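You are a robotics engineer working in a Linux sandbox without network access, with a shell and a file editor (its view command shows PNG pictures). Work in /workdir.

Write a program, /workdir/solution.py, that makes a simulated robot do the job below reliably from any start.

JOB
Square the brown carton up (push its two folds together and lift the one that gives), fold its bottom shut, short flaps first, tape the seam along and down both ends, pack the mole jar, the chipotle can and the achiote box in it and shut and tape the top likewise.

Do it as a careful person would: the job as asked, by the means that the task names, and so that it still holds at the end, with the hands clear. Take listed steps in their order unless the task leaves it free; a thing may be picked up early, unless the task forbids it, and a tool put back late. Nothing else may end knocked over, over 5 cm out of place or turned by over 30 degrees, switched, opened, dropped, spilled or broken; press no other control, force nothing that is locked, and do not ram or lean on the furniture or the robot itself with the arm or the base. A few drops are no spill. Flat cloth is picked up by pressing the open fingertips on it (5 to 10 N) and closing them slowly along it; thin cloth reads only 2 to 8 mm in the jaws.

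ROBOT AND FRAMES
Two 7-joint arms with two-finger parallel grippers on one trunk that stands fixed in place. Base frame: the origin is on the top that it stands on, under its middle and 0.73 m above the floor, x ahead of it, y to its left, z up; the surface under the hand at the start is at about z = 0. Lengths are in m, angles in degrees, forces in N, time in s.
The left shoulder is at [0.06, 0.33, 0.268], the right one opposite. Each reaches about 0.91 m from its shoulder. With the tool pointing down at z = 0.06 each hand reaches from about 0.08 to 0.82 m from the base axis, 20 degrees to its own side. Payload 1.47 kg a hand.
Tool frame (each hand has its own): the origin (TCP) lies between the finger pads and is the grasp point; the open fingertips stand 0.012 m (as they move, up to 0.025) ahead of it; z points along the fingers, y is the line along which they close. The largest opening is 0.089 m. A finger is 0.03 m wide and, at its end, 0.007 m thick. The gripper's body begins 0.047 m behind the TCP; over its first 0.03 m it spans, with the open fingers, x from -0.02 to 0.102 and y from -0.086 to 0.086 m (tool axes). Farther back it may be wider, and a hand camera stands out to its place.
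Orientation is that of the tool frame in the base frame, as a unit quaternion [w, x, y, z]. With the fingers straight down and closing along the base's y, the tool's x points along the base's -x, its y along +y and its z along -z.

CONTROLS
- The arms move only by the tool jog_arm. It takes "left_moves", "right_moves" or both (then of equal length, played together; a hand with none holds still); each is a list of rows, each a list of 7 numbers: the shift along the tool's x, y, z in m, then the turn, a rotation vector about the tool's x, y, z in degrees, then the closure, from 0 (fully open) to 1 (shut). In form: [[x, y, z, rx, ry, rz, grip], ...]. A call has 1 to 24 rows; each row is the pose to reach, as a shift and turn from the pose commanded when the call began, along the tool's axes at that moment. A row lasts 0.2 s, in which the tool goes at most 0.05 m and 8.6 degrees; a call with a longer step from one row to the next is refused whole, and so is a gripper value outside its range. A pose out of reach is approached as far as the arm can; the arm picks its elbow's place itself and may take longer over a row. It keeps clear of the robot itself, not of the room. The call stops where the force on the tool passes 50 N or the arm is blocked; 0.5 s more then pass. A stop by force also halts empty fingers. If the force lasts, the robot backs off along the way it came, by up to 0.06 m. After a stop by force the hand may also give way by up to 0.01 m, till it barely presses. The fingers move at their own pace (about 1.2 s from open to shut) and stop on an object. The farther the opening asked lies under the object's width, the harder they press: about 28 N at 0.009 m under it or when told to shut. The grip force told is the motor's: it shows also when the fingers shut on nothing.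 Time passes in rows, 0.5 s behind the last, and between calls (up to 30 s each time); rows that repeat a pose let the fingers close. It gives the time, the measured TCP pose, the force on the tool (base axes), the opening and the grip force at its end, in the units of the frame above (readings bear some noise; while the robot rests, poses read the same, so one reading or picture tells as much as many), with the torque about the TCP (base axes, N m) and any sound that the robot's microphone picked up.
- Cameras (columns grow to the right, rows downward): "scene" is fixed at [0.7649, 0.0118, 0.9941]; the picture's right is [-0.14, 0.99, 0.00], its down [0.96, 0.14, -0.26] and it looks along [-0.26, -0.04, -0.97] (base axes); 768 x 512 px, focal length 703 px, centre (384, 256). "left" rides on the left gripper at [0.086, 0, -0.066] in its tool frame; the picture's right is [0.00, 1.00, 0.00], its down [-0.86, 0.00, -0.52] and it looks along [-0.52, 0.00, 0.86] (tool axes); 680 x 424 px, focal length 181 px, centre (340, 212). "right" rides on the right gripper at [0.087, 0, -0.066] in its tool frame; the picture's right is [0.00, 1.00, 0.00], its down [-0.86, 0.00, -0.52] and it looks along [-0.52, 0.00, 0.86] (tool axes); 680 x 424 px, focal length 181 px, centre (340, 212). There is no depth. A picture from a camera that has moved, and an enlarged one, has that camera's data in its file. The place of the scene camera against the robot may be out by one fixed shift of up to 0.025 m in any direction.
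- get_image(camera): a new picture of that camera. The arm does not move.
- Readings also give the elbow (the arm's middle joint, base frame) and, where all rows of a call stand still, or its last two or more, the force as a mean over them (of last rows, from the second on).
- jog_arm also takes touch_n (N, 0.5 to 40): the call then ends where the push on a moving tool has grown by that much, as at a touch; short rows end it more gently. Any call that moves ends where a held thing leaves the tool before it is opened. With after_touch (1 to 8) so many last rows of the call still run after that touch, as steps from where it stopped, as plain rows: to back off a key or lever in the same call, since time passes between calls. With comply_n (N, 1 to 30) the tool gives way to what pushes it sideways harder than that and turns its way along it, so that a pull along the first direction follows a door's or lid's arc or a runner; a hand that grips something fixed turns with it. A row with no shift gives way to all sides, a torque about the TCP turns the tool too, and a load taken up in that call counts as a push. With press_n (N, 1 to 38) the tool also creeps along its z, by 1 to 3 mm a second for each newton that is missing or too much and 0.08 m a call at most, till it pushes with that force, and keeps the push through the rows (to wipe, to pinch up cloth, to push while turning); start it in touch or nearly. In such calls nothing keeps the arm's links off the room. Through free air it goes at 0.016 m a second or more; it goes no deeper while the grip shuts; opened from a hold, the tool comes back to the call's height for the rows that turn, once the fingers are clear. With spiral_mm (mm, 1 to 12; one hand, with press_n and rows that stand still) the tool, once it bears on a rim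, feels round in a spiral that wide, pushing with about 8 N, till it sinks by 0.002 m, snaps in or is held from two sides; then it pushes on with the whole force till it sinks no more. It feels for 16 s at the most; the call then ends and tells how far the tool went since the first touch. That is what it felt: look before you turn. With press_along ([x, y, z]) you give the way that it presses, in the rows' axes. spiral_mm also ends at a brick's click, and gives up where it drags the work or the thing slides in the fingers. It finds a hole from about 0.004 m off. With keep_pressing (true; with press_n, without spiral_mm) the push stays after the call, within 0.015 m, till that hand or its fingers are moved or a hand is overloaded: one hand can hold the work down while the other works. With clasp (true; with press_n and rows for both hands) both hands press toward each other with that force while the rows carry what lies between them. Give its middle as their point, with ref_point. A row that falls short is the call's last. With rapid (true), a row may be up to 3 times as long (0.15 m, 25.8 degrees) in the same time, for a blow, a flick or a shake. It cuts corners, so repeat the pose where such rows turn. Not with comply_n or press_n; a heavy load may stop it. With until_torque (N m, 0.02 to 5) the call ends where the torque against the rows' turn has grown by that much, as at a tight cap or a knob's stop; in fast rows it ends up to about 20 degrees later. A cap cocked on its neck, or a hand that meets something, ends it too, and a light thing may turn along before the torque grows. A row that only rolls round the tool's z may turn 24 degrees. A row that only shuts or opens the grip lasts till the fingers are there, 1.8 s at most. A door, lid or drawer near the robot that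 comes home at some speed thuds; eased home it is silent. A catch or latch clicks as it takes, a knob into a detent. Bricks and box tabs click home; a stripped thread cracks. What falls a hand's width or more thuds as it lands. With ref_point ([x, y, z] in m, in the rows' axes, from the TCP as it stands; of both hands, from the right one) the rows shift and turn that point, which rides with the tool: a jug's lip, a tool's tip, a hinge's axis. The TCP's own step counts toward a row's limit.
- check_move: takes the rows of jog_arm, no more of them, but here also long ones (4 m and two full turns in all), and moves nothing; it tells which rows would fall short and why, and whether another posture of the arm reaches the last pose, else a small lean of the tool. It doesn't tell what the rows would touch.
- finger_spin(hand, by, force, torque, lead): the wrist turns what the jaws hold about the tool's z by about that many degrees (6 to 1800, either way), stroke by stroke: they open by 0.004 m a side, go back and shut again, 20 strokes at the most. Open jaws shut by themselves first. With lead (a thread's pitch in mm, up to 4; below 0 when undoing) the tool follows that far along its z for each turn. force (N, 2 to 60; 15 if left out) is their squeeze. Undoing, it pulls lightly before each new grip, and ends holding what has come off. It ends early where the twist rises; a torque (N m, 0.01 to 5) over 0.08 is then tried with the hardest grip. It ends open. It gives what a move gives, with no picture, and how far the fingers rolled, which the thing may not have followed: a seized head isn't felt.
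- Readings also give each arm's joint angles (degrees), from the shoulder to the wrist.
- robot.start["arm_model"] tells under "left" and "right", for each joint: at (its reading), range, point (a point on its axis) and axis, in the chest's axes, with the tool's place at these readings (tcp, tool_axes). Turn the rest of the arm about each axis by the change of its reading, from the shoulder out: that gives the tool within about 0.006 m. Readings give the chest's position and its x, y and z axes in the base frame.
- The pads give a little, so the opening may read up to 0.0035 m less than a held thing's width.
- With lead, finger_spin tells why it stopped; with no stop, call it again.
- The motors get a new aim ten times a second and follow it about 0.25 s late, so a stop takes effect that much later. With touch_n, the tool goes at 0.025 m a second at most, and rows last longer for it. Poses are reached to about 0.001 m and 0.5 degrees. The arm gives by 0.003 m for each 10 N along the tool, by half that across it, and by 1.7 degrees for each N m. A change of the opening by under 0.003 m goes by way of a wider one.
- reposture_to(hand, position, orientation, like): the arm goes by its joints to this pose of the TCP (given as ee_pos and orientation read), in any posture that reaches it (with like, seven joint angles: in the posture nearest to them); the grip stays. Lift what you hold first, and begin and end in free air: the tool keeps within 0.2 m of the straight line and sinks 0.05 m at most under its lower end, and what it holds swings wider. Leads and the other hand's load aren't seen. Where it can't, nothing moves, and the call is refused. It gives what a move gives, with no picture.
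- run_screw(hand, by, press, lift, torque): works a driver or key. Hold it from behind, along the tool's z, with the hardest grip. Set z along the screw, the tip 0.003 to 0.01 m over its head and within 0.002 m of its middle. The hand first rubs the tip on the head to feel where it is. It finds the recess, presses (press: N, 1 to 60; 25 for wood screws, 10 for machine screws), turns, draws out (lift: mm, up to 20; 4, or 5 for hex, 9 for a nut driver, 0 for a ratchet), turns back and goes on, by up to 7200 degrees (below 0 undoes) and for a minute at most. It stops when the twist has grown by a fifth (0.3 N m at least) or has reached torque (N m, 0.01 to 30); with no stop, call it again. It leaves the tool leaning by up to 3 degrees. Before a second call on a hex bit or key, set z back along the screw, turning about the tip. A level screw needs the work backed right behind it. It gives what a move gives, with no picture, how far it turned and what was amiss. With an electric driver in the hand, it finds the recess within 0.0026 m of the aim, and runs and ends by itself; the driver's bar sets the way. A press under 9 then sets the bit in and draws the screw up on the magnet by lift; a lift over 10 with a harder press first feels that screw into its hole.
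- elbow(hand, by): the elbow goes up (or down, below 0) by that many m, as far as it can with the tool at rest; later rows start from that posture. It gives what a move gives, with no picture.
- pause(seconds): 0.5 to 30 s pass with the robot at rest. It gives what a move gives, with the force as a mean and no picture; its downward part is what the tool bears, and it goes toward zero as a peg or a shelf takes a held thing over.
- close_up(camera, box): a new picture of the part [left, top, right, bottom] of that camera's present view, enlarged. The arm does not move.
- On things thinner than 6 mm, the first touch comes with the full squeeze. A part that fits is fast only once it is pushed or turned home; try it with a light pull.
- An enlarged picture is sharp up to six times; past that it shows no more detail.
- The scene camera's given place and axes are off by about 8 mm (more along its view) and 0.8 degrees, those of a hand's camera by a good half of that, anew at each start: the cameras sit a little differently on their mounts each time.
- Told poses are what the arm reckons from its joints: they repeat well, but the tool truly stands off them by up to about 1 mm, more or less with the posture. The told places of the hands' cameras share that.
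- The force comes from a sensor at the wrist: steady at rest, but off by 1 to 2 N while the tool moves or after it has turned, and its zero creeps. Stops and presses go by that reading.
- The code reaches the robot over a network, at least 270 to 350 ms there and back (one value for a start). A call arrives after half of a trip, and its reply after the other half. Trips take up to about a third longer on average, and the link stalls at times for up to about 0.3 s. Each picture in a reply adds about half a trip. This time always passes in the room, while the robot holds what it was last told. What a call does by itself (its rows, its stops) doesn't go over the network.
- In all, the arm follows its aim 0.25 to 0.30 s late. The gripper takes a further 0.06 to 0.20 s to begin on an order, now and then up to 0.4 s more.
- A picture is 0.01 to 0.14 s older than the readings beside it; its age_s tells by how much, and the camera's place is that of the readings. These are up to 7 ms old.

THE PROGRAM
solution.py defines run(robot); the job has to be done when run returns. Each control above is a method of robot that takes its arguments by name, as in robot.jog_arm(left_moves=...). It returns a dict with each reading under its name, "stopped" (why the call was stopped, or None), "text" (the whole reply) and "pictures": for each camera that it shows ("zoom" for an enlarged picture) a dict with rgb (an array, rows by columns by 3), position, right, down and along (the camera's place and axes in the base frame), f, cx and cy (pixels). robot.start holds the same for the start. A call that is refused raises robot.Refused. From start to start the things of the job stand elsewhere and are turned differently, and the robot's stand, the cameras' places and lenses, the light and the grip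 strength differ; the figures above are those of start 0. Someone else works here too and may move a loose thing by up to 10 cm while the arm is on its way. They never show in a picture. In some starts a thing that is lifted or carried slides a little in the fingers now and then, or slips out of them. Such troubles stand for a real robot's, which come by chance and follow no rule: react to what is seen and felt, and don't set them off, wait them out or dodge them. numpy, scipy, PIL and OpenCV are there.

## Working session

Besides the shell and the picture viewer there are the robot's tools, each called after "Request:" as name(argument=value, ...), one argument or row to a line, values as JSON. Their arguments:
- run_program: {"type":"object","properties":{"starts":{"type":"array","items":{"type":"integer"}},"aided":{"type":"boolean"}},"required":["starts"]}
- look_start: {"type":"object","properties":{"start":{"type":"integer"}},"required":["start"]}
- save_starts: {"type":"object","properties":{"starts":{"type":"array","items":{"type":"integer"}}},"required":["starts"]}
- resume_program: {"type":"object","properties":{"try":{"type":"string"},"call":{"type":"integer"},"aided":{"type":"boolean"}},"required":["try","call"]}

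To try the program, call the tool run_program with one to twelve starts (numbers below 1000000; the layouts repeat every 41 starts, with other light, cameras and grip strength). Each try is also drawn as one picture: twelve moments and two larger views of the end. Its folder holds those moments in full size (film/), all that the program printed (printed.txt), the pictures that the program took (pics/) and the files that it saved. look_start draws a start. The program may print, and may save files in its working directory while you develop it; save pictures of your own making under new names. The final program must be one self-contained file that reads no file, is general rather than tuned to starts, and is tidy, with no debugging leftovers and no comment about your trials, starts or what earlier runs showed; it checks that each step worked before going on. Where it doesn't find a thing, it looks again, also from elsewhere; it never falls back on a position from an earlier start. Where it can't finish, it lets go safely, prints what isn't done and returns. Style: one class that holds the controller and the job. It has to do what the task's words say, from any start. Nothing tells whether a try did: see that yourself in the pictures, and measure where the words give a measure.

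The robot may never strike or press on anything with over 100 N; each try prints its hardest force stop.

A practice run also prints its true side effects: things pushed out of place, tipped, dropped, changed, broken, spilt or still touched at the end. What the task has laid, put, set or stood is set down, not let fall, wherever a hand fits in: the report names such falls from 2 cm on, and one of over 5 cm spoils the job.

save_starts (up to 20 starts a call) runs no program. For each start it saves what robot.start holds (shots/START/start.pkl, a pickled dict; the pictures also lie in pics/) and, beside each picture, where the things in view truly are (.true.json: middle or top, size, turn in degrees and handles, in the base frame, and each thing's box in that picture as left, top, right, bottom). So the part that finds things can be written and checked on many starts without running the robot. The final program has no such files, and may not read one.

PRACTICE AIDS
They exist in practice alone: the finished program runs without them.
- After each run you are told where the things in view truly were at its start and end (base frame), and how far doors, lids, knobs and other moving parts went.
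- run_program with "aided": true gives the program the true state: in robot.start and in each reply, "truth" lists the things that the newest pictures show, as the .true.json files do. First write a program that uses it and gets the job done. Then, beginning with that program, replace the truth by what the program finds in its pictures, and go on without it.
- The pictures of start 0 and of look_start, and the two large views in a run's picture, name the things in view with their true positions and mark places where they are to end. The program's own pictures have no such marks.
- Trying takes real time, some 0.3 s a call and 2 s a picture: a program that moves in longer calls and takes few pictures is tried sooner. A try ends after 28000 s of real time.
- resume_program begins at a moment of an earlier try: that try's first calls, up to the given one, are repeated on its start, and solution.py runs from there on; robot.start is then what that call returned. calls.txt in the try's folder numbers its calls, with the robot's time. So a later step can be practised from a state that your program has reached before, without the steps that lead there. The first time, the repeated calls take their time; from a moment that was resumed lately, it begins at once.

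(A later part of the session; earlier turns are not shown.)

```bash
cd /workdir; cat > /tmp/g.py <<'E'
import sys; sys.path.insert(0,'/workdir/dev')
from drystate import *
for start,k in ((3,6),(3,19),(5,17),(21,17),(30,6),(0,19)):
    ns,d=at(start,k); P=ns['Packer']; old=P.route; vec,UP=ns['vec'],ns['UP']
    def route(self,hand,goal,margin=.03):
        if hand in self.held:
            arm=self.arm[hand]; line = np.linspace(self.joints(hand), goal, 5); p, R = arm.pose(line); print(start,k)
            for rise in (0, 0.04, 0.08, 0.13):
                places = np.linspace(p[0], p[-1], 5) + rise * vec(0, 0.8, 1, 0.8, 0)[:, None] * UP
                way = arm.solve(line, places, R, 8)[0]
                Q=np.vstack([np.linspace(a,b,5) for a,b in zip(way,way[1:])]); c,r=self.body(hand,Q,1)
                G={n:ns['gap_to_blocks'](c[:,:,None],r[:,None],b) for n,b in self.things.items()}; n=min(G,key=lambda n:G[n].min())
                print('  ',rise,np.abs(way-line).max().round(),n,G[n].min().round(3),np.unravel_index(G[n].argmin(),G[n].shape),ns['gap_to_balls'](c,r,*self.standing('left')).min().round(3))
        return old(self,hand,goal,margin)
    P.route=route; d.tape_half()
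E
python3 /tmp/g.py | sed 's/np.int64//g' | grep -v glide
```

```text
3 6
   0 116.0 carton 0.021 ((19), (39)) 0.189
   0.04 53.0 leaflet -0.017 ((9), (1)) 0.189
   0.08 38.0 leaflet -0.0 ((9), (1)) 0.189
   0.13 42.0 leaflet 0.014 ((9), (1)) 0.189
3 6
   0 73.0 leaflet -0.032 ((9), (1)) 0.351
   0.04 54.0 leaflet -0.017 ((9), (1)) 0.351
   0.08 37.0 leaflet 0.004 ((9), (1)) 0.351
   0.13 44.0 carton 0.021 ((0), (39)) 0.351
3 19
   0 53.0 table -0.003 ((13), (39)) 0.187
   0.04 82.0 carton 0.021 ((19), (39)) 0.187
   0.08 97.0 carton 0.021 ((19), (39)) 0.187
   0.13 109.0 carton 0.021 ((19), (39)) 0.187
3 19
   0 59.0 table 0.003 ((6), (39)) 0.33
   0.04 87.0 carton 0.021 ((0), (39)) 0.33
   0.08 101.0 carton 0.021 ((0), (39)) 0.33
   0.13 115.0 carton 0.021 ((0), (39)) 0.33
5 17
   0 49.0 table -0.009 ((12), (39)) 0.187
   0.04 66.0 table 0.021 ((12), (39)) 0.187
   0.08 83.0 carton 0.021 ((19), (39)) 0.187
   0.13 57.0 carton 0.021 ((19), (39)) 0.187
5 17
   0 52.0 table -0.001 ((7), (39)) 0.33
   0.04 69.0 carton 0.021 ((0), (39)) 0.33
   0.08 80.0 carton 0.021 ((0), (39)) 0.33
   0.13 49.0 carton 0.021 ((0), (39)) 0.33
21 17
   0 49.0 table -0.014 ((12), (39)) 0.187
   0.04 61.0 table 0.015 ((12), (39)) 0.187
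   0.08 73.0 carton 0.021 ((19), (39)) 0.187
   0.13 98.0 carton 0.021 ((19), (39)) 0.187
21 17
   0 52.0 table -0.007 ((7), (39)) 0.33
   0.04 64.0 carton 0.022 ((0), (39)) 0.33
   0.08 76.0 carton 0.022 ((0), (39)) 0.33
   0.13 101.0 carton 0.022 ((0), (39)) 0.33
reach 0.13 right leaflet gap 0.034 ball 13 slack 6 haste 16 [ -61.  -41.   67.  140.  169.   46. -126.]
30 6
   0 10.0 room -0.05 ((9), (16)) 0.18
   0.04 8.0 room -0.05 ((9), (16)) 0.175
   0.08 11.0 room -0.051 ((9), (16)) 0.171
   0.13 17.0 room -0.051 ((9), (16)) 0.168
30 6
   0 9.0 room -0.05 ((9), (16)) 0.332
   0.04 8.0 room -0.05 ((9), (16)) 0.326
   0.08 11.0 room -0.05 ((9), (16)) 0.319
   0.13 18.0 room -0.051 ((11), (16)) 0.311
0 19
   0 19.0 room -0.024 ((9), (16)) 0.301
   0.04 21.0 room -0.024 ((9), (16)) 0.292
   0.08 24.0 room -0.023 ((9), (16)) 0.285
   0.13 28.0 room -0.023 ((8), (16)) 0.277
```

```bash
cd /workdir; python3 - <<'E'
import sys; sys.path.insert(0,'dev')
from ed import *
sub('a_geom','''    def solve(self, q, place, axes, rounds):
        """Moves the postures to a tool pose by the least joint motion; also gives what is left of the error."""''','''    def solve(self, q, place, axes, rounds, turned=True):
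        """Moves the postures to a tool pose, or only to its place, by the least joint motion; also gives the error left."""''',
'error = np.hstack([place - tcp, twist])','error = np.hstack([place - tcp, twist * turned])',
'Jt = np.concatenate([np.cross(spin, lever), spin], 2)','Jt = np.concatenate([np.cross(spin, lever), spin * turned], 2)')
sub('c_motion','way = arm.solve(line, places, R, 8)[0]','way = arm.solve(line, places, R, 8, turned=False)[0]',
'if np.abs(way - line).max() < 50 and way[:, 3].min() > 35 and','if arm.slack(way[1:-1]).min() > 5 and')
E
time python3 dev/gunpath.py 0,1,3,5,8,12,16,21,24,30,31,36
```

```text
0  | 95: x -0.12 z 0.31 len 1.1 n 19 | 123: x -0.07 z 0.31 len 1.3 n 15 | 123: x -0.08 z 0.28 len 1.5 n 21 | 123: x -0.07 z 0.36 len 1.6 n 21
1  | 115: x -0.11 z 0.31 len 1.1 n 23 | 115: x -0.11 z 0.31 len 1.1 n 23 | 115: x -0.08 z 0.23 len 1.2 n 23 | 115: x -0.08 z 0.23 len 1.2 n 23
3  | 95: x -0.12 z 0.31 len 1.1 n 23 | 95: x -0.12 z 0.31 len 1.1 n 23 | 115: x -0.04 z 0.23 len 1.2 n 23 | 115: x -0.04 z 0.23 len 1.2 n 23
5  | 115: x -0.17 z 0.31 len 1.1 n 23 | 115: x -0.17 z 0.31 len 1.1 n 23 | 115: x -0.13 z 0.23 len 1.2 n 24 | 115: x -0.13 z 0.23 len 1.2 n 23
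8  | 115: x -0.13 z 0.31 len 1.2 n 23 | 115: x -0.13 z 0.31 len 1.2 n 23 | 115: x -0.07 z 0.23 len 1.3 n 23 | 115: x -0.07 z 0.23 len 1.3 n 23
12  | 115: x -0.21 z 0.32 len 1.2 n 23 | 115: x -0.21 z 0.31 len 1.2 n 23 | 123: x -0.14 z 0.23 len 1.3 n 25 | 123: x -0.14 z 0.23 len 1.3 n 25
16  | 95: x -0.18 z 0.31 len 1.3 n 15 | 95: x -0.18 z 0.31 len 1.3 n 15 | 115: x -0.16 z 0.23 len 1.2 n 24 | 115: x -0.16 z 0.23 len 1.2 n 24
21  | 95: x -0.16 z 0.31 len 1.3 n 15 | 95: x -0.17 z 0.31 len 1.4 n 21 | 115: x -0.15 z 0.23 len 1.3 n 25 | 115: x -0.15 z 0.23 len 1.3 n 25
24  | 115: x -0.14 z 0.31 len 1.1 n 23 | 115: x -0.14 z 0.31 len 1.3 n 19 | 115: x -0.10 z 0.23 len 1.2 n 23 | 115: x -0.10 z 0.23 len 1.2 n 23
30  | 106: x -0.17 z 0.46 len 2.0 n 27 | 123: x -0.13 z 0.32 len 1.3 n 15 | 115: x -0.13 z 0.23 len 1.3 n 25 | 115: x -0.13 z 0.23 len 1.3 n 25
31  | 95: x -0.23 z 0.33 len 1.1 n 23 | 106: x -0.22 z 0.32 len 1.1 n 23 | 115: x -0.11 z 0.23 len 1.3 n 23 | 115: x -0.11 z 0.23 len 1.3 n 23
36  | 115: x -0.10 z 0.31 len 1.2 n 23 | 115: x -0.10 z 0.31 len 1.2 n 23 | 115: x -0.06 z 0.23 len 1.3 n 23 | 115: x -0.06 z 0.23 len 1.3 n 23
real	0m15.012s
user	0m27.950s
sys	0m0.411s
```

```bash
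cd /workdir; ./go.sh 0 99
```

```text
(no output)
```

Request:
run_program(
  starts=[933758,345292,12,16],
  aided=true,
)

```text
start 933758: the program ran to its end; ended at 1249 s after 711 calls; force stops 0; side effects: none; picture: runs/062_start933758/film.png
truly, at the start (base frame, m): mole jar middle [0.575, 0.199, 0.038], turned -100.0 degrees; brown carton inside top [0.622, -0.215, 0.089], turned 85.0 degrees; chipotle can middle [0.486, 0.232, 0.027], turned -118.0 degrees; achiote box middle [0.397, 0.264, 0.019], turned -106.0 degrees; carton leaflet middle [0.242, -0.208, 0.133], turned 90.0 degrees; aluminum tray middle [0.486, 0.232, 0.007], turned -110.0 degrees; brown carton back top flap middle [0.5, -0.033, 0.012], turned to 0.0 degrees (shut 90.0, open 0.0); brown carton left top flap middle [0.484, -0.237, 0.009], turned to 0.0 degrees (shut 90.0, open 0.0); brown carton front top flap middle [0.484, -0.202, 0.002], turned to 0.0 degrees (shut 90.0, open 0.0); brown carton back wall middle [0.593, -0.042, 0.012], turned to 178.0 degrees (shut 90.0, open 0.0); brown carton left wall middle [0.574, -0.246, 0.009], turned to 2.0 degrees (shut 90.0, open 0.0); red tape gun middle [0.542, -0.442, 0.029], turned 175.0 degrees; brown carton back bottom flap middle [0.687, -0.051, 0.012], turned to 0.0 degrees (shut 90.0, open 0.0); brown carton left bottom flap middle [0.664, -0.254, 0.009], turned to 0.0 degrees (shut 90.0, open 0.0); brown carton front bottom flap middle [0.671, -0.22, 0.002], turned to 0.0 degrees (shut 90.0, open 0.0)
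truly, at the end (base frame, m): brown carton middle [0.488, -0.116, 0.052], turned 105.0 degrees; brown carton left top flap middle [0.59, -0.168, 0.099], turned to 90.7 degrees (shut 90.0, open 0.0); brown carton right top flap middle [0.553, -0.015, 0.098], turned to 91.4 degrees (shut 90.0, open 0.0); brown carton right wall middle [0.541, 0.027, 0.052], turned to 88.0 degrees (shut 90.0, open 0.0); brown carton front top flap middle [0.53, -0.105, 0.103], turned to 90.2 degrees (shut 90.0, open 0.0); brown carton left wall middle [0.602, -0.209, 0.052], turned to 88.0 degrees (shut 90.0, open 0.0); red tape gun middle [0.547, -0.455, 0.029], turned 174.0 degrees; aluminum tray middle [0.486, 0.232, 0.007], turned -110.0 degrees; brown carton back top flap middle [0.613, -0.077, 0.103], turned to 90.1 degrees (shut 90.0, open 0.0); carton leaflet middle [0.242, -0.208, 0.133], turned 90.0 degrees; brown carton back wall middle [0.655, -0.067, 0.052], turned to 92.0 degrees (shut 90.0, open 0.0); dial middle [0.36, 0.56, 0.218], turned to 0.0 degrees (shut 0.0, open 355.0); kitchen timer middle [0.36, 0.56, 0.187], turned 80.0 degrees
truly, parts that move: brown carton back top flap turns from 90 (shut) to 0 (open) degrees: 0 at the start, -1.5 to 90.3 on the way, 90.1 at the end; brown carton left top flap turns from 90 (shut) to 0 (open) degrees: 0 at the start, 0 to 149.5 on the way, 90.7 at the end; brown carton front top flap turns from 90 (shut) to 0 (open) degrees: 0 at the start, -0.4 to 90.3 on the way, 90.2 at the end; brown carton back wall turns from 90 (shut) to 0 (open) degrees: 178 at the start, 45 to 178 on the way, 92 at the end; brown carton left wall turns from 90 (shut) to 0 (open) degrees: 2 at the start, 2 to 135.1 on the way, 88 at the end;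 brown carton back bottom flap turns from 90 (shut) to 0 (open) degrees: 0 at the start, 0 to 90.3 on the way, 90 at the end; brown carton left bottom flap turns from 90 (shut) to 0 (open) degrees: 0 at the start, 0 to 150.7 on the way, 89.7 at the end; brown carton front bottom flap turns from 90 (shut) to 0 (open) degrees: 0 at the start, 0 to 90.2 on the way, 90 at the end
last step 20

start 345292: the program ran to its end; ended at 429 s after 241 calls; force stops 0; side effects: tape gun on the floor; picture: runs/062_start345292/film.png
truly, at the start (base frame, m): mole jar middle [0.703, 0.285, 0.038], turned -59.0 degrees; brown carton inside top [0.673, -0.137, 0.089], turned 107.0 degrees; chipotle can middle [0.615, 0.251, 0.027], turned -77.0 degrees; achiote box middle [0.526, 0.216, 0.019], turned -65.0 degrees; dial middle [0.46, 0.56, 0.218], turned to 0.0 degrees (shut 0.0, open 355.0); white plate middle [0.435, 0.8, 0.18], turned 90.0 degrees; kitchen timer middle [0.46, 0.56, 0.187], turned 80.0 degrees; kitchen scale tare button middle [0.282, 0.631, 0.189], slid to -0.0 (shut 0.0, open 0.002); carton leaflet middle [0.275, -0.015, 0.133], turned 84.0 degrees; kitchen scale middle [0.2, 0.57, 0.179], turned 94.0 degrees; brown carton back top flap middle [0.49, -0.015, 0.012], turned to 0.0 degrees (shut 90.0, open 0.0); left drawer middle [0.63, 0.745, 0.024], slid to 0.0 (shut 0.0, open 0.38); brown carton right top flap middle [0.484, 0.02, 0.005], turned to -0.0 degrees (shut 90.0, open 0.0); brown carton front top flap middle [0.54, -0.177, 0.002], turned to 0.0 degrees (shut 90.0, open 0.0); brown carton left top flap middle [0.554, -0.21, 0.009], turned to 0.0 degrees (shut 90.0, open 0.0); brown carton back wall middle [0.58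, 0.013, 0.012], turned to 178.0 degrees (shut 90.0, open 0.0)
truly, at the end (base frame, m): brown carton middle [0.601, -0.02, 0.137], turned 122.0 degrees; mole jar middle [0.703, 0.285, 0.038], turned -59.0 degrees; brown carton inside top [0.527, -0.065, 0.181], turned 122.0 degrees; chipotle can middle [0.615, 0.251, 0.027], turned -77.0 degrees; achiote box middle [0.526, 0.216, 0.019], turned -65.0 degrees; brown carton right bottom flap middle [0.483, 0.003, 0.182], turned to 91.9 degrees (shut 90.0, open 0.0); brown carton right wall middle [0.462, 0.041, 0.137], turned to 88.0 degrees (shut 90.0, open 0.0); dial middle [0.46, 0.56, 0.218], turned to 0.0 degrees (shut 0.0, open 355.0); brown carton left bottom flap middle [0.568, -0.129, 0.183], turned to 90.2 degrees (shut 90.0, open 0.0); brown carton left wall middle [0.59, -0.167, 0.137], turned to 88.0 degrees (shut 90.0, open 0.0); brown carton front bottom flap middle [0.564, -0.042, 0.187], turned to 90.0 degrees (shut 90.0, open 0.0); kitchen timer middle [0.46, 0.56, 0.187], turned 80.0 degrees; aluminum tray middle [0.615, 0.251, 0.007], turned -69.0 degrees; brown carton back bottom flap middle [0.487, -0.083, 0.187], turned to 90.3 degrees (shut 90.0, open 0.0); brown carton right top flap middle [0.462, 0.041, 0.047], turned to -0.0 degrees (shut 90.0, open 0.0); brown carton back wall middle [0.451, -0.106, 0.137], turned to 92.0 degrees (shut 90.0, open 0.0)
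truly, parts that move: dial turns from 0 (shut) to 355 (open) degrees: 0 at the start, 0 to 0 on the way, 0 at the end; kitchen scale tare button slides from 0 (shut) to 2 (open) mm: -0 at the start, -0 to -0 on the way, -0 at the end; brown carton back top flap turns from 90 (shut) to 0 (open) degrees: 0 at the start, -0.1 to 1.5 on the way, 0.8 at the end; left drawer slides from 0 (shut) to 380 (open) mm: 0 at the start, 0 to 0 on the way, 0 at the end; brown carton right top flap turns from 90 (shut) to 0 (open) degrees: -0 at the start, -0 to -0 on the way, -0 at the end; brown carton front top flap turns from 90 (shut) to 0 (open) degrees: 0 at the start, -0.2 to 0.9 on the way, 0.4 at the end; brown carton left top flap turns from 90 (shut) to 0 (open) degrees: 0 at the start, 0 to 0 on the way, -0 at the end; brown carton back wall turns from 90 (shut) to 0 (open) degrees: 178 at the start, 45 to 178 on the way, 92 at the end
[6] call 190: the tape gun has slipped from the fingers (put_back>set_down>reach>glide>go>move>check_held)
[6] call 202: the tape gun is not to be seen as it should be (take_gun>right_the_gun>find)
[6] call 214: the tape gun is not to be seen as it should be (take_gun>right_the_gun>find)
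[6] call 226: the tape gun is not to be seen as it should be (take_gun>right_the_gun>find)
[6] call 238: the tape gun is not to be seen as it should be (take_gun>right_the_gun>find)
last step 6

start 12: the program ran to its end; ended at 1322 s after 719 calls; force stops 0; side effects: none; picture: runs/062_start12/film.png
truly, at the start (base frame, m): mole jar middle [0.586, 0.229, 0.038], turned -76.0 degrees; brown carton inside top [0.685, -0.178, 0.089], turned 76.0 degrees; chipotle can middle [0.491, 0.223, 0.027], turned -94.0 degrees; achiote box middle [0.397, 0.217, 0.019], turned -82.0 degrees; carton leaflet middle [0.271, -0.177, 0.133], turned 89.0 degrees; aluminum tray middle [0.491, 0.223, 0.007], turned -86.0 degrees; brown carton left top flap middle [0.545, -0.178, 0.009], turned to 0.0 degrees (shut 90.0, open 0.0); brown carton front top flap middle [0.55, -0.143, 0.002], turned to 0.0 degrees (shut 90.0, open 0.0); brown carton left wall middle [0.633, -0.201, 0.009], turned to 2.0 degrees (shut 90.0, open 0.0); dial middle [0.46, 0.56, 0.218], turned to 0.0 degrees (shut 0.0, open 355.0); brown carton right top flap middle [0.605, 0.054, 0.005], turned to -0.0 degrees (shut 90.0, open 0.0); kitchen timer middle [0.46, 0.56, 0.187], turned 80.0 degrees; brown carton back top flap middle [0.592, 0.021, 0.012], turned to 0.0 degrees (shut 90.0, open 0.0); red tape gun middle [0.619, -0.48, 0.029], turned 159.0 degrees; brown carton left bottom flap middle [0.72, -0.223, 0.009], turned to 0.0 degrees (shut 90.0, open 0.0); brown carton front bottom flap middle [0.732, -0.19, 0.002], turned to 0.0 degrees (shut 90.0, open 0.0)
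truly, at the end (base frame, m): brown carton middle [0.487, -0.141, 0.052], turned 124.0 degrees; brown carton left top flap middle [0.6, -0.157, 0.099], turned to 90.0 degrees (shut 90.0, open 0.0); brown carton right top flap middle [0.515, -0.024, 0.098], turned to 91.3 degrees (shut 90.0, open 0.0); brown carton front top flap middle [0.523, -0.117, 0.103], turned to 90.2 degrees (shut 90.0, open 0.0); brown carton right wall middle [0.491, 0.011, 0.052], turned to 88.0 degrees (shut 90.0, open 0.0); brown carton left wall middle [0.625, -0.192, 0.052], turned to 88.0 degrees (shut 90.0, open 0.0); brown carton back top flap middle [0.593, -0.064, 0.103], turned to 90.1 degrees (shut 90.0, open 0.0); aluminum tray middle [0.491, 0.223, 0.007], turned -86.0 degrees; red tape gun middle [0.619, -0.494, 0.029], turned 160.0 degrees; brown carton back wall middle [0.629, -0.04, 0.052], turned to 92.0 degrees (shut 90.0, open 0.0); carton leaflet middle [0.271, -0.177, 0.133], turned 89.0 degrees; dial middle [0.46, 0.56, 0.218], turned to 0.0 degrees (shut 0.0, open 355.0); kitchen timer middle [0.46, 0.56, 0.187], turned 80.0 degrees
truly, parts that move: brown carton left top flap turns from 90 (shut) to 0 (open) degrees: 0 at the start, 0 to 148.1 on the way, 90 at the end; brown carton front top flap turns from 90 (shut) to 0 (open) degrees: 0 at the start, 0 to 90.2 on the way, 90.2 at the end; brown carton left wall turns from 90 (shut) to 0 (open) degrees: 2 at the start, 2 to 135.1 on the way, 88 at the end; dial turns from 0 (shut) to 355 (open) degrees: 0 at the start, 0 to 0 on the way, 0 at the end; brown carton right top flap turns from 90 (shut) to 0 (open) degrees: -0 at the start, -0 to 150.1 on the way, 91.3 at the end; brown carton back top flap turns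 from 90 (shut) to 0 (open) degrees: 0 at the start, -1.3 to 90.3 on the way, 90.1 at the end; brown carton left bottom flap turns from 90 (shut) to 0 (open) degrees: 0 at the start, 0 to 150.4 on the way, 89.7 at the end; brown carton front bottom flap turns from 90 (shut) to 0 (open) degrees: 0 at the start, 0 to 90 on the way, 90 at the end
[19] call 663: the tape gun has slipped from the fingers (put_back>set_down>reach>glide>go>move>check_held)
last step 20

start 16: the program ran to its end; ended at 1272 s after 700 calls; force stops 0; side effects: none; picture: runs/062_start16/film.png
truly, at the start (base frame, m): mole jar middle [0.7, 0.314, 0.038], turned -69.0 degrees; brown carton inside top [0.633, -0.122, 0.089], turned 83.0 degrees; chipotle can middle [0.607, 0.297, 0.027], turned -87.0 degrees; achiote box middle [0.513, 0.279, 0.019], turned -75.0 degrees; kitchen scale tare button middle [0.282, 0.631, 0.189], slid to -0.0 (shut 0.0, open 0.002); dial middle [0.46, 0.56, 0.218], turned to 0.0 degrees (shut 0.0, open 355.0); kitchen timer middle [0.46, 0.56, 0.187], turned 80.0 degrees; kitchen scale middle [0.2, 0.57, 0.179], turned 94.0 degrees; white plate middle [0.435, 0.8, 0.18], turned 90.0 degrees; carton leaflet middle [0.265, 0.002, 0.133], turned 76.0 degrees; brown carton left top flap middle [0.495, -0.141, 0.009], turned to 0.0 degrees (shut 90.0, open 0.0); brown carton front top flap middle [0.496, -0.106, 0.002], turned to 0.0 degrees (shut 90.0, open 0.0); brown carton left wall middle [0.585, -0.152, 0.009], turned to 2.0 degrees (shut 90.0, open 0.0); brown carton back top flap middle [0.516, 0.063, 0.012], turned to 0.0 degrees (shut 90.0, open 0.0); brown carton right top flap middle [0.524, 0.098, 0.005], turned to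 -0.0 degrees (shut 90.0, open 0.0); brown carton back wall middle [0.609, 0.052, 0.012], turned to 178.0 degrees (shut 90.0, open 0.0)
truly, at the end (base frame, m): brown carton middle [0.49, -0.037, 0.052], turned 117.0 degrees; brown carton right top flap middle [0.531, 0.076, 0.099], turned to 90.8 degrees (shut 90.0, open 0.0); brown carton back top flap middle [0.603, 0.028, 0.103], turned to 90.2 degrees (shut 90.0, open 0.0); brown carton right wall middle [0.51, 0.114, 0.052], turned to 88.3 degrees (shut 90.0, open 0.0); brown carton front top flap middle [0.528, -0.017, 0.103], turned to 90.3 degrees (shut 90.0, open 0.0); red tape gun middle [0.62, -0.4, 0.029], turned -173.0 degrees; brown carton back wall middle [0.642, 0.047, 0.052], turned to 91.7 degrees (shut 90.0, open 0.0); brown carton left top flap middle [0.601, -0.065, 0.099], turned to 90.4 degrees (shut 90.0, open 0.0); aluminum tray middle [0.607, 0.297, 0.007], turned -79.0 degrees; brown carton left wall middle [0.622, -0.103, 0.052], turned to 88.3 degrees (shut 90.0, open 0.0); carton leaflet middle [0.265, 0.002, 0.133], turned 76.0 degrees; dial middle [0.46, 0.56, 0.218], turned to 0.0 degrees (shut 0.0, open 355.0); kitchen timer middle [0.46, 0.56, 0.187], turned 80.0 degrees
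truly, parts that move: kitchen scale tare button slides from 0 (shut) to 2 (open) mm: -0 at the start, -0 to -0 on the way, -0 at the end; dial turns from 0 (shut) to 355 (open) degrees: 0 at the start, 0 to 0 on the way, 0 at the end; brown carton left top flap turns from 90 (shut) to 0 (open) degrees: 0 at the start, 0 to 149.4 on the way, 90.4 at the end; brown carton front top flap turns from 90 (shut) to 0 (open) degrees: 0 at the start, -0.1 to 90.3 on the way, 90.3 at the end; brown carton left wall turns from 90 (shut) to 0 (open) degrees: 2 at the start, 2 to 135.1 on the way, 88.3 at the end; brown carton back top flap turns from 90 (shut) to 0 (open) degrees: 0 at the start, -1.1 to 90.3 on the way, 90.2 at the end; brown carton right top flap turns from 90 (shut) to 0 (open) degrees: -0 at the start, -0 to 149.2 on the way, 90.8 at the end; brown carton back wall turns from 90 (shut) to 0 (open) degrees: 178 at the start, 45 to 178 on the way, 91.7 at the end
last step 20
```

```bash
cd /workdir; cat dev/gunlog.py; python3 dev/gunlog.py 062_start345292 138 192 | cut -c1-200; sed -n '/== 6/,$p' runs/062_start345292/out.txt | head -40
```

```text
import sys; sys.path.insert(0,'/workdir/dev')
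from lib import *
L=readlog('runs/'+sys.argv[1])
for k in range(int(sys.argv[2]),int(sys.argv[3])):
    c,a,r=L[k]
    if 'right_ee_pos' not in r: continue
    T={t['name']:t for t in r.get('truth',[])}; g=T.get('red tape gun'); w,x,y,z=r['right_orientation']; R=Rot.from_quat([x,y,z,w]).as_matrix()
    print(k,c[:3],[h[0] for h in a if 'moves' in h],r['right_ee_pos'],r['right_wrist_force'],r['right_gripper_width'],g and np.round(1e3*R.T@(np.array(g['centre'])-r['right_ee_pos'])),g and np.round(1e3*R.T@(np.array(g['handles'][0])-r['right_ee_pos'])),(r.get('heard') or '').count('rip'))
141 jog ['l', 'r'] [0.4088, -0.1227, 0.3297] [-0.1, 0.2, -0.2] 0.0 None None 0
142 jog ['l', 'r'] [0.4163, -0.1197, 0.2792] [0.1, -0.1, 0.1] 0.0 None None 0
143 jog ['l', 'r'] [0.4986, -0.083, 0.2177] [1.8, 1.2, 5.6] 0.0 None None 0
145 jog ['l'] [0.4979, -0.0833, 0.2166] [0.4, 0.1, 4.9] 0.0 None None 0
146 jog ['l'] [0.4979, -0.0833, 0.2166] [0.5, 0.2, 4.8] 0.0 None None 0
147 jog ['l'] [0.4979, -0.0833, 0.2166] [0.4, 0.2, 4.8] 0.0 None None 0
148 jog ['l'] [0.498, -0.0833, 0.2166] [0.5, 0.4, 5.0] 0.0 None None 0
149 jog ['l'] [0.498, -0.0833, 0.2164] [0.8, 0.4, 4.5] 0.0 None None 0
150 jog ['r'] [0.4958, -0.0843, 0.2331] [0.0, 0.0, -0.3] 0.0 None None 0
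151 jog ['r'] [0.5084, -0.1114, 0.273] [0.1, 0.0, -0.5] 0.0 None None 0
153 rep [] [0.5817, -0.2074, 0.25] [0.4, 0.4, 0.2] 0.0 None None 0
154 jog ['r'] [0.5817, -0.206, 0.251] [0.1, -0.2, -0.2] 0.0803 None None 0
158 rep [] [0.6539, -0.4661, 0.1265] [0.4, 0.1, 0.0] 0.0889 [-48.  18.  98.] [45.  1. 97.] 0
159 jog ['r'] [0.6539, -0.4657, 0.1278] [0.2, -0.1, 0.1] 0.0576 [-49.  18.  99.] [45.  0. 99.] 0
162 jog ['r'] [0.6542, -0.4669, 0.1278] [0.2, 0.0, -0.1] 0.0576 [-49.  16.  99.] [44. -0. 99.] 0
163 jog ['r'] [0.654, -0.4671, 0.0373] [0.2, 0.1, 0.0] 0.0576 [-49.  17.   8.] [45.  0.  8.] 0
164 jog ['r'] [0.654, -0.4671, 0.0377] [0.3, -0.2, 0.1] 0.022 [-49.  17.   9.] [45. -1.  9.] 0
166 jog ['r'] [0.6539, -0.4673, 0.1172] [0.3, -0.1, -4.5] 0.022 [-49.  17.   8.] [45. -0.  8.] 0
167 jog ['r'] [0.6389, -0.2651, 0.3172] [0.3, 0.9, -3.7] 0.022 [-49.  17.   9.] [44. -2. 10.] 0
169 jog ['r'] [0.6387, -0.265, 0.3165] [0.3, 0.9, -3.7] 0.022 [-50.  16.   9.] [44. -1. 10.] 0
170 pau [] [0.6387, -0.2648, 0.3169] [0.3, 0.9, -3.7] 0.022 [-49.  16.   9.] [44. -1. 10.] 0
171 jog ['r'] [0.6235, -0.2399, 0.3169] [0.2, 0.8, -3.8] 0.022 [-49.  16.   9.] [44. -1.  9.] 0
172 jog ['r'] [0.6198, -0.2332, 0.3169] [0.6, 0.2, -3.5] 0.022 [-49.  17.   9.] [43. -1. 10.] 0
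173 jog ['r'] [0.6164, -0.2296, 0.3171] [2.7, -3.2, -3.3] 0.022 [-50.  17.   9.] [44. -1. 10.] 0
174 jog ['r'] [0.6166, -0.2289, 0.3395] [2.2, -2.9, -4.1] 0.022 [-50.  18.   9.] [43. -1.  9.] 1
175 jog ['r'] [0.6162, -0.2279, 0.3401] [2.7, -3.8, -3.5] 0.0224 [-50.  17.   9.] [44. -1.  9.] 0
176 jog ['r'] [0.6156, -0.2272, 0.3616] [2.5, -3.5, -3.9] 0.0224 [-50.  17.   9.] [43. -2.  9.] 1
177 jog ['r'] [0.6037, -0.206, 0.3965] [0.1, 0.7, -3.6] 0.022 [-50.  17.  10.] [44. -1.  9.] 0
178 jog ['r'] [0.6039, -0.2064, 0.3925] [0.2, 1.0, -3.3] 0.022 [-50.  17.   9.] [43. -2.  9.] 0
179 jog ['r'] [0.6042, -0.2061, 0.3882] [0.1, 0.7, -3.4] 0.022 [-50.  17.   9.] [44. -1. 10.] 0
180 jog ['r'] [0.6046, -0.2065, 0.386] [0.5, 0.5, 0.7] 0.022 [-50.  17.   8.] [43. -1.  9.] 1
181 jog ['r'] [0.605, -0.2068, 0.3857] [0.4, 0.1, 3.4] 0.022 [-50.  17.   9.] [43. -1.  9.] 0
182 jog ['r'] [0.5848, -0.1725, 0.3856] [0.7, 0.1, 4.0] 0.022 [-50.  16.   9.] [43. -1.  9.] 1
183 jog ['l'] [0.5847, -0.1723, 0.3855] [0.5, -0.2, 4.3] 0.022 [-50.  16.   9.] [44. -1.  9.] 0
184 jog ['r'] [0.5847, -0.1722, 0.3855] [0.5, 0.0, 4.1] 0.022 [-50.  16.   9.] [44. -1.  9.] 0
185 jog ['r'] [0.5591, -0.1294, 0.3855] [0.8, 0.1, 4.8] 0.022 [-50.  16.   9.] [44. -1.  9.] 2
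186 jog ['r'] [0.5593, -0.1294, 0.3855] [0.6, 0.6, 3.4] 0.022 [-50.  16.   9.] [44. -1.  9.] 0
187 jog ['r'] [0.5334, -0.0861, 0.3854] [0.7, 0.1, 4.0] 0.022 [-50.  16.   9.] [44. -0.  9.] 1
188 jog ['r'] [0.639, -0.2652, 0.3164] [0.1, 0.9, -3.1] 0.022 [-50.  16.   9.] [44. -1.  9.] 0
189 jog ['r'] [0.6491, -0.3822, 0.2122] [0.2, -0.1, 0.1] 0.0 None None 0
190 pau [] [0.6487, -0.3823, 0.2117] [0.1, 0.4, 0.7] 0.0 None None 0
191 rep [] [0.6487, -0.3823, 0.2117] [0.3, 0.2, 0.8] 0.0 None None 0
== 6 tape the first half of the bottom seam call 152 t=281
 see carton 0.525 -0.059 121 q0.92 err 0 4 -1.0
 see gun 0.698 -0.475 170 q0.83 err 0 -0 1.0
handle -1.4
roll [ 1.9 -3.8 -0.4] 1
roll [ 2.2 -4.4 -0.2] 2
wall -0.0006569796234741458
roll [ 0.4 -0.8  7.7] 4
roll [ 0.5 -0.8  8.5] 6
roll [ 0.4 -0.8  7.7] 7
halt in row 11 (right hand): the held thing left the tool; the commanded pose is now the measured
Trying to tape the first half of the bottom seam: the tape gun has slipped from the fingers.
TROUBLE 190 put_back>set_down>reach>glide>go>move>check_held
 see gun 0.126 -0.761 25 q0.00 
 see gun 0.134 -0.772 51 q0.00 
 see gun 0.105 -0.792 40 q0.00 
 see gun -0.025 -0.913 49 q0.00 
 see gun -0.035 -0.930 69 q0.00 
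 see gun -0.026 -0.922 59 q0.00 
Trying to tape the first half of the bottom seam: the tape gun is not to be seen as it should be.
TROUBLE 202 take_gun>right_the_gun>find
 see gun -0.411 -0.817 -15 q0.00 
 see gun -0.411 -0.817 -15 q0.00 
 see gun -0.411 -0.817 -15 q0.00 
 see gun 0.111 -0.192 1 q0.00 
 see gun 0.196 -0.184 160 q0.00 
 see gun 0.256 -0.181 164 q0.00 
Trying to tape the first half of the bottom seam: the tape gun is not to be seen as it should be.
TROUBLE 214 take_gun>right_the_gun>find
 see gun -0.077 -0.801 20 q0.00 
 see gun -0.040 -0.808 113 q0.00 
 see gun -0.048 -0.810 100 q0.00 
 see gun 0.959 -1.085 10 q0.00 
 see gun 1.042 -1.085 22 q0.00 
 see gun 0.959 -1.084 37 q0.00 
Trying to tape the first half of the bottom seam: the tape gun is not to be seen as it should be.
TROUBLE 226 take_gun>right_the_gun>find
 see gun 0.129 -0.769 24 q0.00 
 see gun 0.127 -0.776 53 q0.00 
 see gun 0.111 -0.782 40 q0.00 
```

View /workdir/runs/062_start345292/film.png

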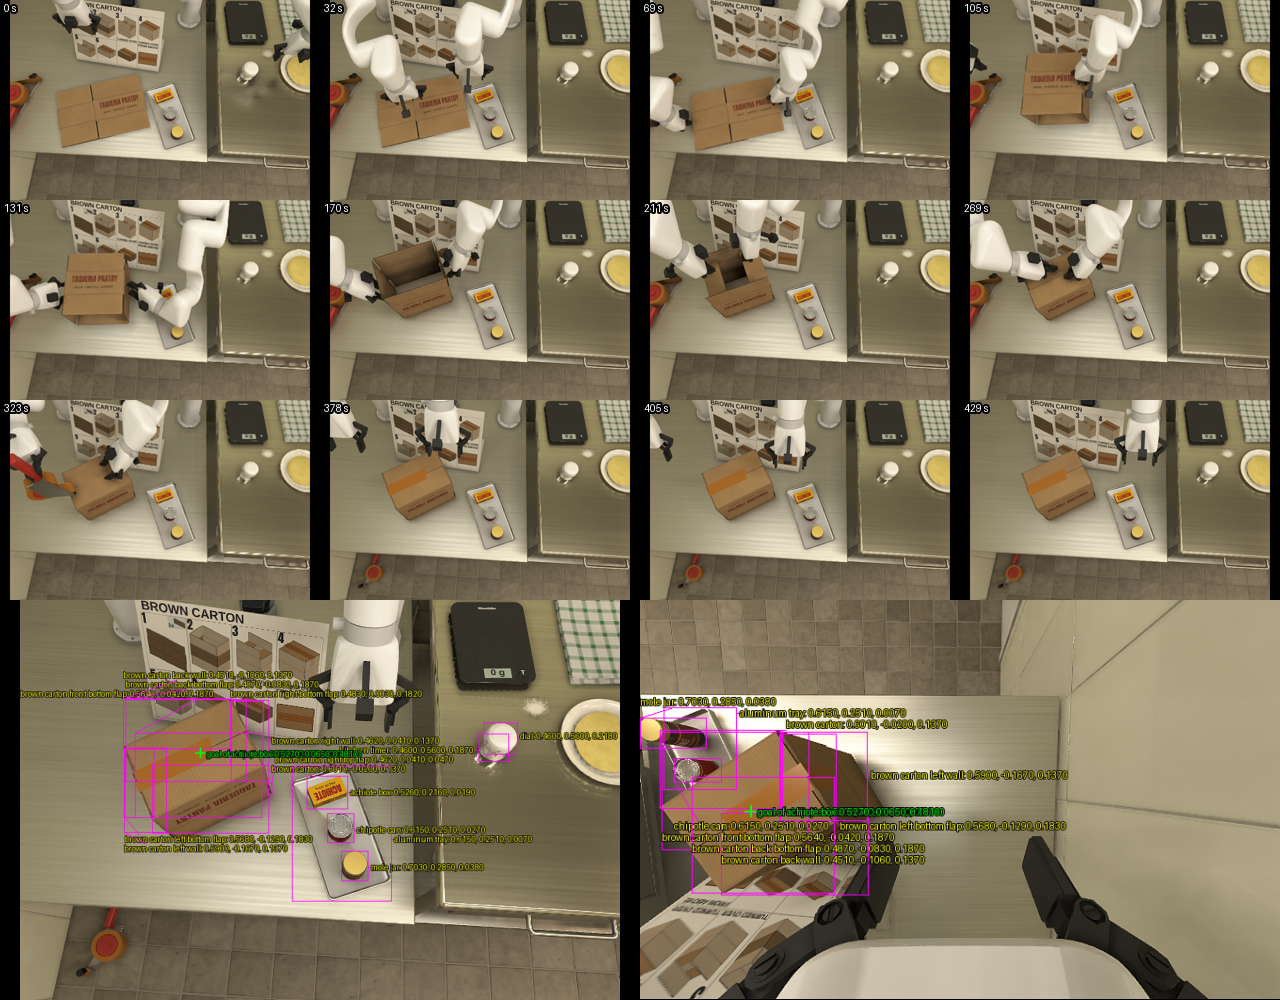

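```bash
cd /workdir; sed -n 186,192p runs/062_start345292/calls.txt | cut -c1-200; python3 - <<'E'
import sys; sys.path.insert(0,'/workdir/dev')
from lib import *
L=readlog('runs/062_start345292'); c,a,r=L[189]; print(r['text'][:400], r.get('heard'), L[190][2].get('heard'), len(a['right_moves']))
open('solution.py','w').write('''def run(robot):
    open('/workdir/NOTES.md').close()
    r=robot.jog_arm(**%r); print(r['stopped'], r['time'], r.get('heard'))
'''%a)
E
python3 dev/gunlog.py 062_start12 655 675 | cut -c1-200
```

```text
186 337.0 s jog_arm
187 340.3 s jog_arm
188 345.5 s jog_arm
189 348.6 s jog_arm
190 351.5 s pause
191 354.5 s reposture_to
192 357.2 s reposture_to
time: 348.6
left_ee_pos: [0.4964, 0.1194, 0.286]
left_orientation: [0.303, 0.505, 0.784, -0.195]
left_wrist_force: [0.2, -0.2, 0.2]
left_torque: [0.05, 0.02, 0.0]
left_gripper_width: 0.062
left_gripper_force: 0.1
left_joint angles: [12.8, -15.6, 2.9, 135.1, 50.9, 42.5, 96.7]
left_elbow: [0.0318, 0.3339, 0.5641]
right_ee_pos: [0.6491, -0.3822, 0.2122]
right_orientation: [-0.107, 0.946, 0.008, 0.307 thud None 16
655 jog ['r'] [0.6413, -0.2354, 0.2966] [0.5, -1.1, 4.9] 0.022 [-46.  18.   8.] [48. -0.  8.] 0
656 jog ['r'] [0.641, -0.2354, 0.2966] [0.4, -0.6, 3.3] 0.022 [-46.  17.   8.] [48. -0.  9.] 0
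657 jog ['r'] [0.6193, -0.202, 0.2969] [0.3, -1.1, 3.6] 0.022 [-46.  17.   7.] [47.  0.  8.] 1
658 jog ['l'] [0.6194, -0.2018, 0.2967] [0.6, -1.1, 3.9] 0.022 [-46.  17.   7.] [48.  0.  8.] 0
659 jog ['r'] [0.5916, -0.1604, 0.2965] [0.9, -0.9, 4.3] 0.022 [-46.  18.   8.] [48.  1.  8.] 2
660 jog ['r'] [0.5645, -0.1193, 0.2967] [0.8, -1.0, 4.3] 0.022 [-46.  17.   8.] [48. -0.  8.] 1
661 jog ['r'] [0.6791, -0.2941, 0.2382] [0.1, -0.3, -3.4] 0.022 [-46.  17.   8.] [48.  0.  8.] 0
662 jog ['r'] [0.6726, -0.4188, 0.1753] [0.1, -0.3, 0.3] 0.0 [ -10. -123.  207.] [  69. -129.  260.] 0
663 pau [] [0.6724, -0.418, 0.1747] [0.1, -0.1, 0.3] 0.0 [  -9. -122.  207.] [  70. -128.  260.] 0
664 rep [] [0.6724, -0.4179, 0.1747] [0.1, -0.1, 0.4] 0.0 [  -9. -122.  207.] [  70. -128.  260.] 0
665 rep [] [0.5204, -0.4199, 0.3703] [0.0, 0.3, 0.1] 0.0 [  83. -158.  423.] [ 168. -160.  465.] 0
666 jog ['l', 'r'] [0.5205, -0.4203, 0.3698] [0.1, -0.1, 0.2] 0.0884 [  84. -158.  422.] [ 169. -160.  465.] 0
670 rep [] [0.5205, -0.4204, 0.3699] [0.2, -0.1, 0.0] 0.0889 [  84. -158.  422.] [ 169. -160.  465.] 0
671 rep [] [0.5205, -0.4203, 0.3699] [0.2, -0.1, 0.0] 0.0889 [  84. -158.  422.] [ 169. -160.  465.] 0
672 jog ['l', 'r'] [0.5204, -0.419, 0.3699] [0.1, -0.3, 0.0] 0.0889 [  84. -156.  422.] [ 169. -158.  465.] 0
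```

Request:
resume_program(
  try="062_start345292",
  call=188,
)

```text
start 345292: the program ran to its end; ended at 349 s after 1 calls; force stops 0; side effects: tape gun on the floor; picture: runs/063_start345292/film.png
truly, at the start (base frame, m): mole jar middle [0.703, 0.285, 0.038], turned -59.0 degrees; brown carton inside top [0.673, -0.137, 0.089], turned 107.0 degrees; chipotle can middle [0.615, 0.251, 0.027], turned -77.0 degrees; achiote box middle [0.526, 0.216, 0.019], turned -65.0 degrees; dial middle [0.46, 0.56, 0.218], turned to 0.0 degrees (shut 0.0, open 355.0); white plate middle [0.435, 0.8, 0.18], turned 90.0 degrees; kitchen timer middle [0.46, 0.56, 0.187], turned 80.0 degrees; kitchen scale tare button middle [0.282, 0.631, 0.189], slid to -0.0 (shut 0.0, open 0.002); carton leaflet middle [0.275, -0.015, 0.133], turned 84.0 degrees; kitchen scale middle [0.2, 0.57, 0.179], turned 94.0 degrees; brown carton back top flap middle [0.49, -0.015, 0.012], turned to 0.0 degrees (shut 90.0, open 0.0); left drawer middle [0.63, 0.745, 0.024], slid to 0.0 (shut 0.0, open 0.38); brown carton right top flap middle [0.484, 0.02, 0.005], turned to -0.0 degrees (shut 90.0, open 0.0); brown carton front top flap middle [0.54, -0.177, 0.002], turned to 0.0 degrees (shut 90.0, open 0.0); brown carton left top flap middle [0.554, -0.21, 0.009], turned to 0.0 degrees (shut 90.0, open 0.0); brown carton back wall middle [0.58, 0.013, 0.012], turned to 178.0 degrees (shut 90.0, open 0.0)
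truly, at the end (base frame, m): brown carton middle [0.601, -0.02, 0.137], turned 122.0 degrees; mole jar middle [0.703, 0.285, 0.038], turned -59.0 degrees; brown carton inside top [0.527, -0.065, 0.181], turned 122.0 degrees; chipotle can middle [0.615, 0.251, 0.027], turned -77.0 degrees; achiote box middle [0.526, 0.216, 0.019], turned -65.0 degrees; brown carton right bottom flap middle [0.483, 0.003, 0.182], turned to 91.9 degrees (shut 90.0, open 0.0); brown carton right wall middle [0.462, 0.041, 0.137], turned to 88.0 degrees (shut 90.0, open 0.0); brown carton front bottom flap middle [0.564, -0.042, 0.187], turned to 90.0 degrees (shut 90.0, open 0.0); brown carton back bottom flap middle [0.487, -0.083, 0.187], turned to 90.3 degrees (shut 90.0, open 0.0); brown carton left wall middle [0.59, -0.167, 0.137], turned to 88.0 degrees (shut 90.0, open 0.0); brown carton right top flap middle [0.462, 0.041, 0.047], turned to -0.0 degrees (shut 90.0, open 0.0); brown carton left bottom flap middle [0.568, -0.129, 0.183], turned to 90.2 degrees (shut 90.0, open 0.0); brown carton back wall middle [0.451, -0.106, 0.137], turned to 92.0 degrees (shut 90.0, open 0.0); brown carton left top flap middle [0.59, -0.167, 0.047], turned to -0.0 degrees (shut 90.0, open 0.0); brown carton front top flap middle [0.601, -0.02, 0.043], turned to 0.4 degrees (shut 90.0, open 0.0); carton leaflet middle [0.275, -0.015, 0.133], turned 84.0 degrees
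truly, parts that move: dial turns from 0 (shut) to 355 (open) degrees: 0 at the start, 0 to 0 on the way, 0 at the end; kitchen scale tare button slides from 0 (shut) to 2 (open) mm: -0 at the start, -0 to -0 on the way, -0 at the end; brown carton back top flap turns from 90 (shut) to 0 (open) degrees: 0 at the start, -0.1 to 1.5 on the way, 0.8 at the end; left drawer slides from 0 (shut) to 380 (open) mm: 0 at the start, 0 to 0 on the way, 0 at the end; brown carton right top flap turns from 90 (shut) to 0 (open) degrees: -0 at the start, -0 to -0 on the way, -0 at the end; brown carton front top flap turns from 90 (shut) to 0 (open) degrees: 0 at the start, -0.2 to 0.9 on the way, 0.4 at the end; brown carton left top flap turns from 90 (shut) to 0 (open) degrees: 0 at the start, 0 to 0 on the way, -0 at the end; brown carton back wall turns from 90 (shut) to 0 (open) degrees: 178 at the start, 45 to 178 on the way, 92 at the end
stopped in row 11 (right hand): the held thing left the tool; the commanded pose is now the measured one 348.6 thud
```

```bash
cd /workdir; ls runs/063_start345292/film; python3 - <<'E'
import sys; sys.path.insert(0,'/workdir/dev')
from lib import *
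L=readlog('runs/062_start12')
for k in (661,662,663):
    print([t for t in L[k][2]['truth'] if 'gun' in t['name']])
E
```

```text
00_0s.png
01_18s.png
02_41s.png
03_66s.png
04_89s.png
05_113s.png
06_136s.png
07_164s.png
08_195s.png
09_252s.png
10_298s.png
11_349s.png
[{'name': 'red tape gun', 'centre': [0.692, -0.298, 0.191], 'size': [0.307, 0.125, 0.058], 'yaw': 117.0, 'tilt': 91, 'foot_top_z': [0.03, 0.352], 'handles': [[0.689, -0.296, 0.286]]}]
[{'name': 'red tape gun', 'centre': [0.784, -0.263, 0.029], 'size': [0.307, 0.125, 0.058], 'yaw': 171.0, 'tilt': 0, 'foot_top_z': [0.0, 0.058], 'handles': [[0.879, -0.261, 0.029]]}]
[{'name': 'red tape gun', 'centre': [0.784, -0.263, 0.029], 'size': [0.307, 0.125, 0.058], 'yaw': 171.0, 'tilt': 0, 'foot_top_z': [0.0, 0.058], 'handles': [[0.879, -0.261, 0.029]]}]
```

```bash
cd /workdir; ./go.sh 0 99; python3 mont.py 3 640 shots/17/pics/*scene.png shots/17/pics/*left.png shots/17/pics/*right.png shots/38/pics/*scene.png shots/38/pics/*left.png shots/38/pics/*right.png; python3 - <<'E'
import tab,pickle
for s in (17,38):
    S=pickle.load(open(f'shots/{s}/start.pkl','rb')); print(s,S['left_ee_pos'],S['right_ee_pos'],S['left_joint angles'],S['right_joint angles'],{k:v for k,v in S['pictures']['scene'].items() if k!='rgb'})
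    for n,t in tab.truth(s).items():
        if 'flap' not in n and 'wall' not in n: print('  ',{k:v for k,v in t.items() if k in('name','centre','size','yaw','tilt','top','foot_top_z')})
E
```

```text
17 [0.0681, 0.7305, 0.3111] [0.4625, 0.0128, 0.3437] [-87.5, -15.3, -1.1, 119.2, -0.3, 76.1, 91.5] [30.8, 10.5, 10.9, 85.3, -2.0, 84.4, -138.3] {'position': array([0.4951, 0.5414, 1.0485]), 'right': array([-0.3675,  0.93  ,  0.    ]), 'down': array([ 0.9055,  0.3578, -0.2281]), 'along': array([-0.2122, -0.0838, -0.9736]), 'f': 438.6, 'cx': 384.0, 'cy': 256.0, 'age_s': 0.098}
   {'name': 'mole jar', 'centre': [0.292, 0.611, 0.038], 'size': [0.054, 0.054, 0.068], 'yaw': -29.0, 'tilt': 0, 'foot_top_z': [0.004, 0.072]}
   {'name': 'brown carton inside', 'top': [0.543, 0.254, 0.089], 'size': [0.228, 0.158], 'yaw': 156.0}
   {'name': 'chipotle can', 'centre': [0.232, 0.537, 0.027], 'size': [0.056, 0.056, 0.046], 'yaw': -47.0, 'tilt': 0, 'foot_top_z': [0.004, 0.05]}
   {'name': 'achiote box', 'centre': [0.171, 0.464, 0.019], 'size': [0.085, 0.045, 0.03], 'yaw': -35.0, 'tilt': 0, 'foot_top_z': [0.004, 0.034]}
   {'name': 'dial', 'centre': [-0.141, 0.651, 0.218]}
   {'name': 'kitchen timer', 'centre': [-0.141, 0.651, 0.187], 'size': [0.062, 0.062, 0.034], 'yaw': 125.0, 'tilt': 0, 'foot_top_z': [0.17, 0.205]}
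   {'name': 'carton leaflet', 'centre': [0.195, 0.039, 0.133], 'size': [0.42, 0.193, 0.265], 'yaw': 137.0, 'tilt': 0, 'foot_top_z': [0.0, 0.265]}
   {'name': 'red tape gun', 'centre': [0.701, 0.025, 0.029], 'size': [0.307, 0.125, 0.058], 'yaw': -130.0, 'tilt': 0, 'foot_top_z': [0.0, 0.058]}
   {'name': 'aluminum tray', 'centre': [0.232, 0.537, 0.007], 'size': [0.15, 0.3, 0.014], 'yaw': -39.0, 'tilt': 0, 'foot_top_z': [0.0, 0.014]}
   {'name': 'left drawer', 'centre': [-0.152, 0.902, 0.024]}
   {'name': 'white plate', 'centre': [-0.329, 0.803, 0.18], 'size': [0.2, 0.2, 0.019], 'yaw': 135.0, 'tilt': 0, 'foot_top_z': [0.17, 0.189]}
38 [0.4497, 0.111, 0.2699] [0.4052, -0.223, 0.2788] [28.7, -5.7, 0.6, 116.3, 0.1, 69.4, -150.7] [84.4, -41.7, -51.1, 128.7, -31.6, 81.9, -133.4] {'position': array([1.233 , 0.053 , 0.7115]), 'right': array([-0.1105,  0.9939,  0.    ]), 'down': array([ 0.6487,  0.0721, -0.7577]), 'along': array([-0.753 , -0.0837, -0.6527]), 'f': 703.4, 'cx': 384.0, 'cy': 256.0, 'age_s': 0.074}
   {'name': 'mole jar', 'centre': [0.375, 0.198, 0.038], 'size': [0.054, 0.054, 0.068], 'yaw': 141.0, 'tilt': 0, 'foot_top_z': [0.004, 0.072]}
   {'name': 'brown carton inside', 'top': [0.659, -0.213, 0.089], 'size': [0.228, 0.158], 'yaw': 81.0}
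   {'name': 'chipotle can', 'centre': [0.447, 0.26, 0.027], 'size': [0.056, 0.056, 0.046], 'yaw': 123.0, 'tilt': 0, 'foot_top_z': [0.004, 0.05]}
   {'name': 'achiote box', 'centre': [0.519, 0.322, 0.019], 'size': [0.085, 0.045, 0.03], 'yaw': 135.0, 'tilt': 0, 'foot_top_z': [0.004, 0.034]}
   {'name': 'carton leaflet', 'centre': [0.4, -0.097, 0.083], 'size': [0.42, 0.193, 0.265], 'yaw': 148.0, 'tilt': 100, 'foot_top_z': [-0.04, 0.206]}
   {'name': 'aluminum tray', 'centre': [0.447, 0.26, 0.007], 'size': [0.15, 0.3, 0.014], 'yaw': 131.0, 'tilt': 0, 'foot_top_z': [0.0, 0.014]}
   {'name': 'red tape gun', 'centre': [0.621, -0.495, 0.029], 'size': [0.307, 0.125, 0.058], 'yaw': 166.0, 'tilt': 0, 'foot_top_z': [0.0, 0.058]}
```

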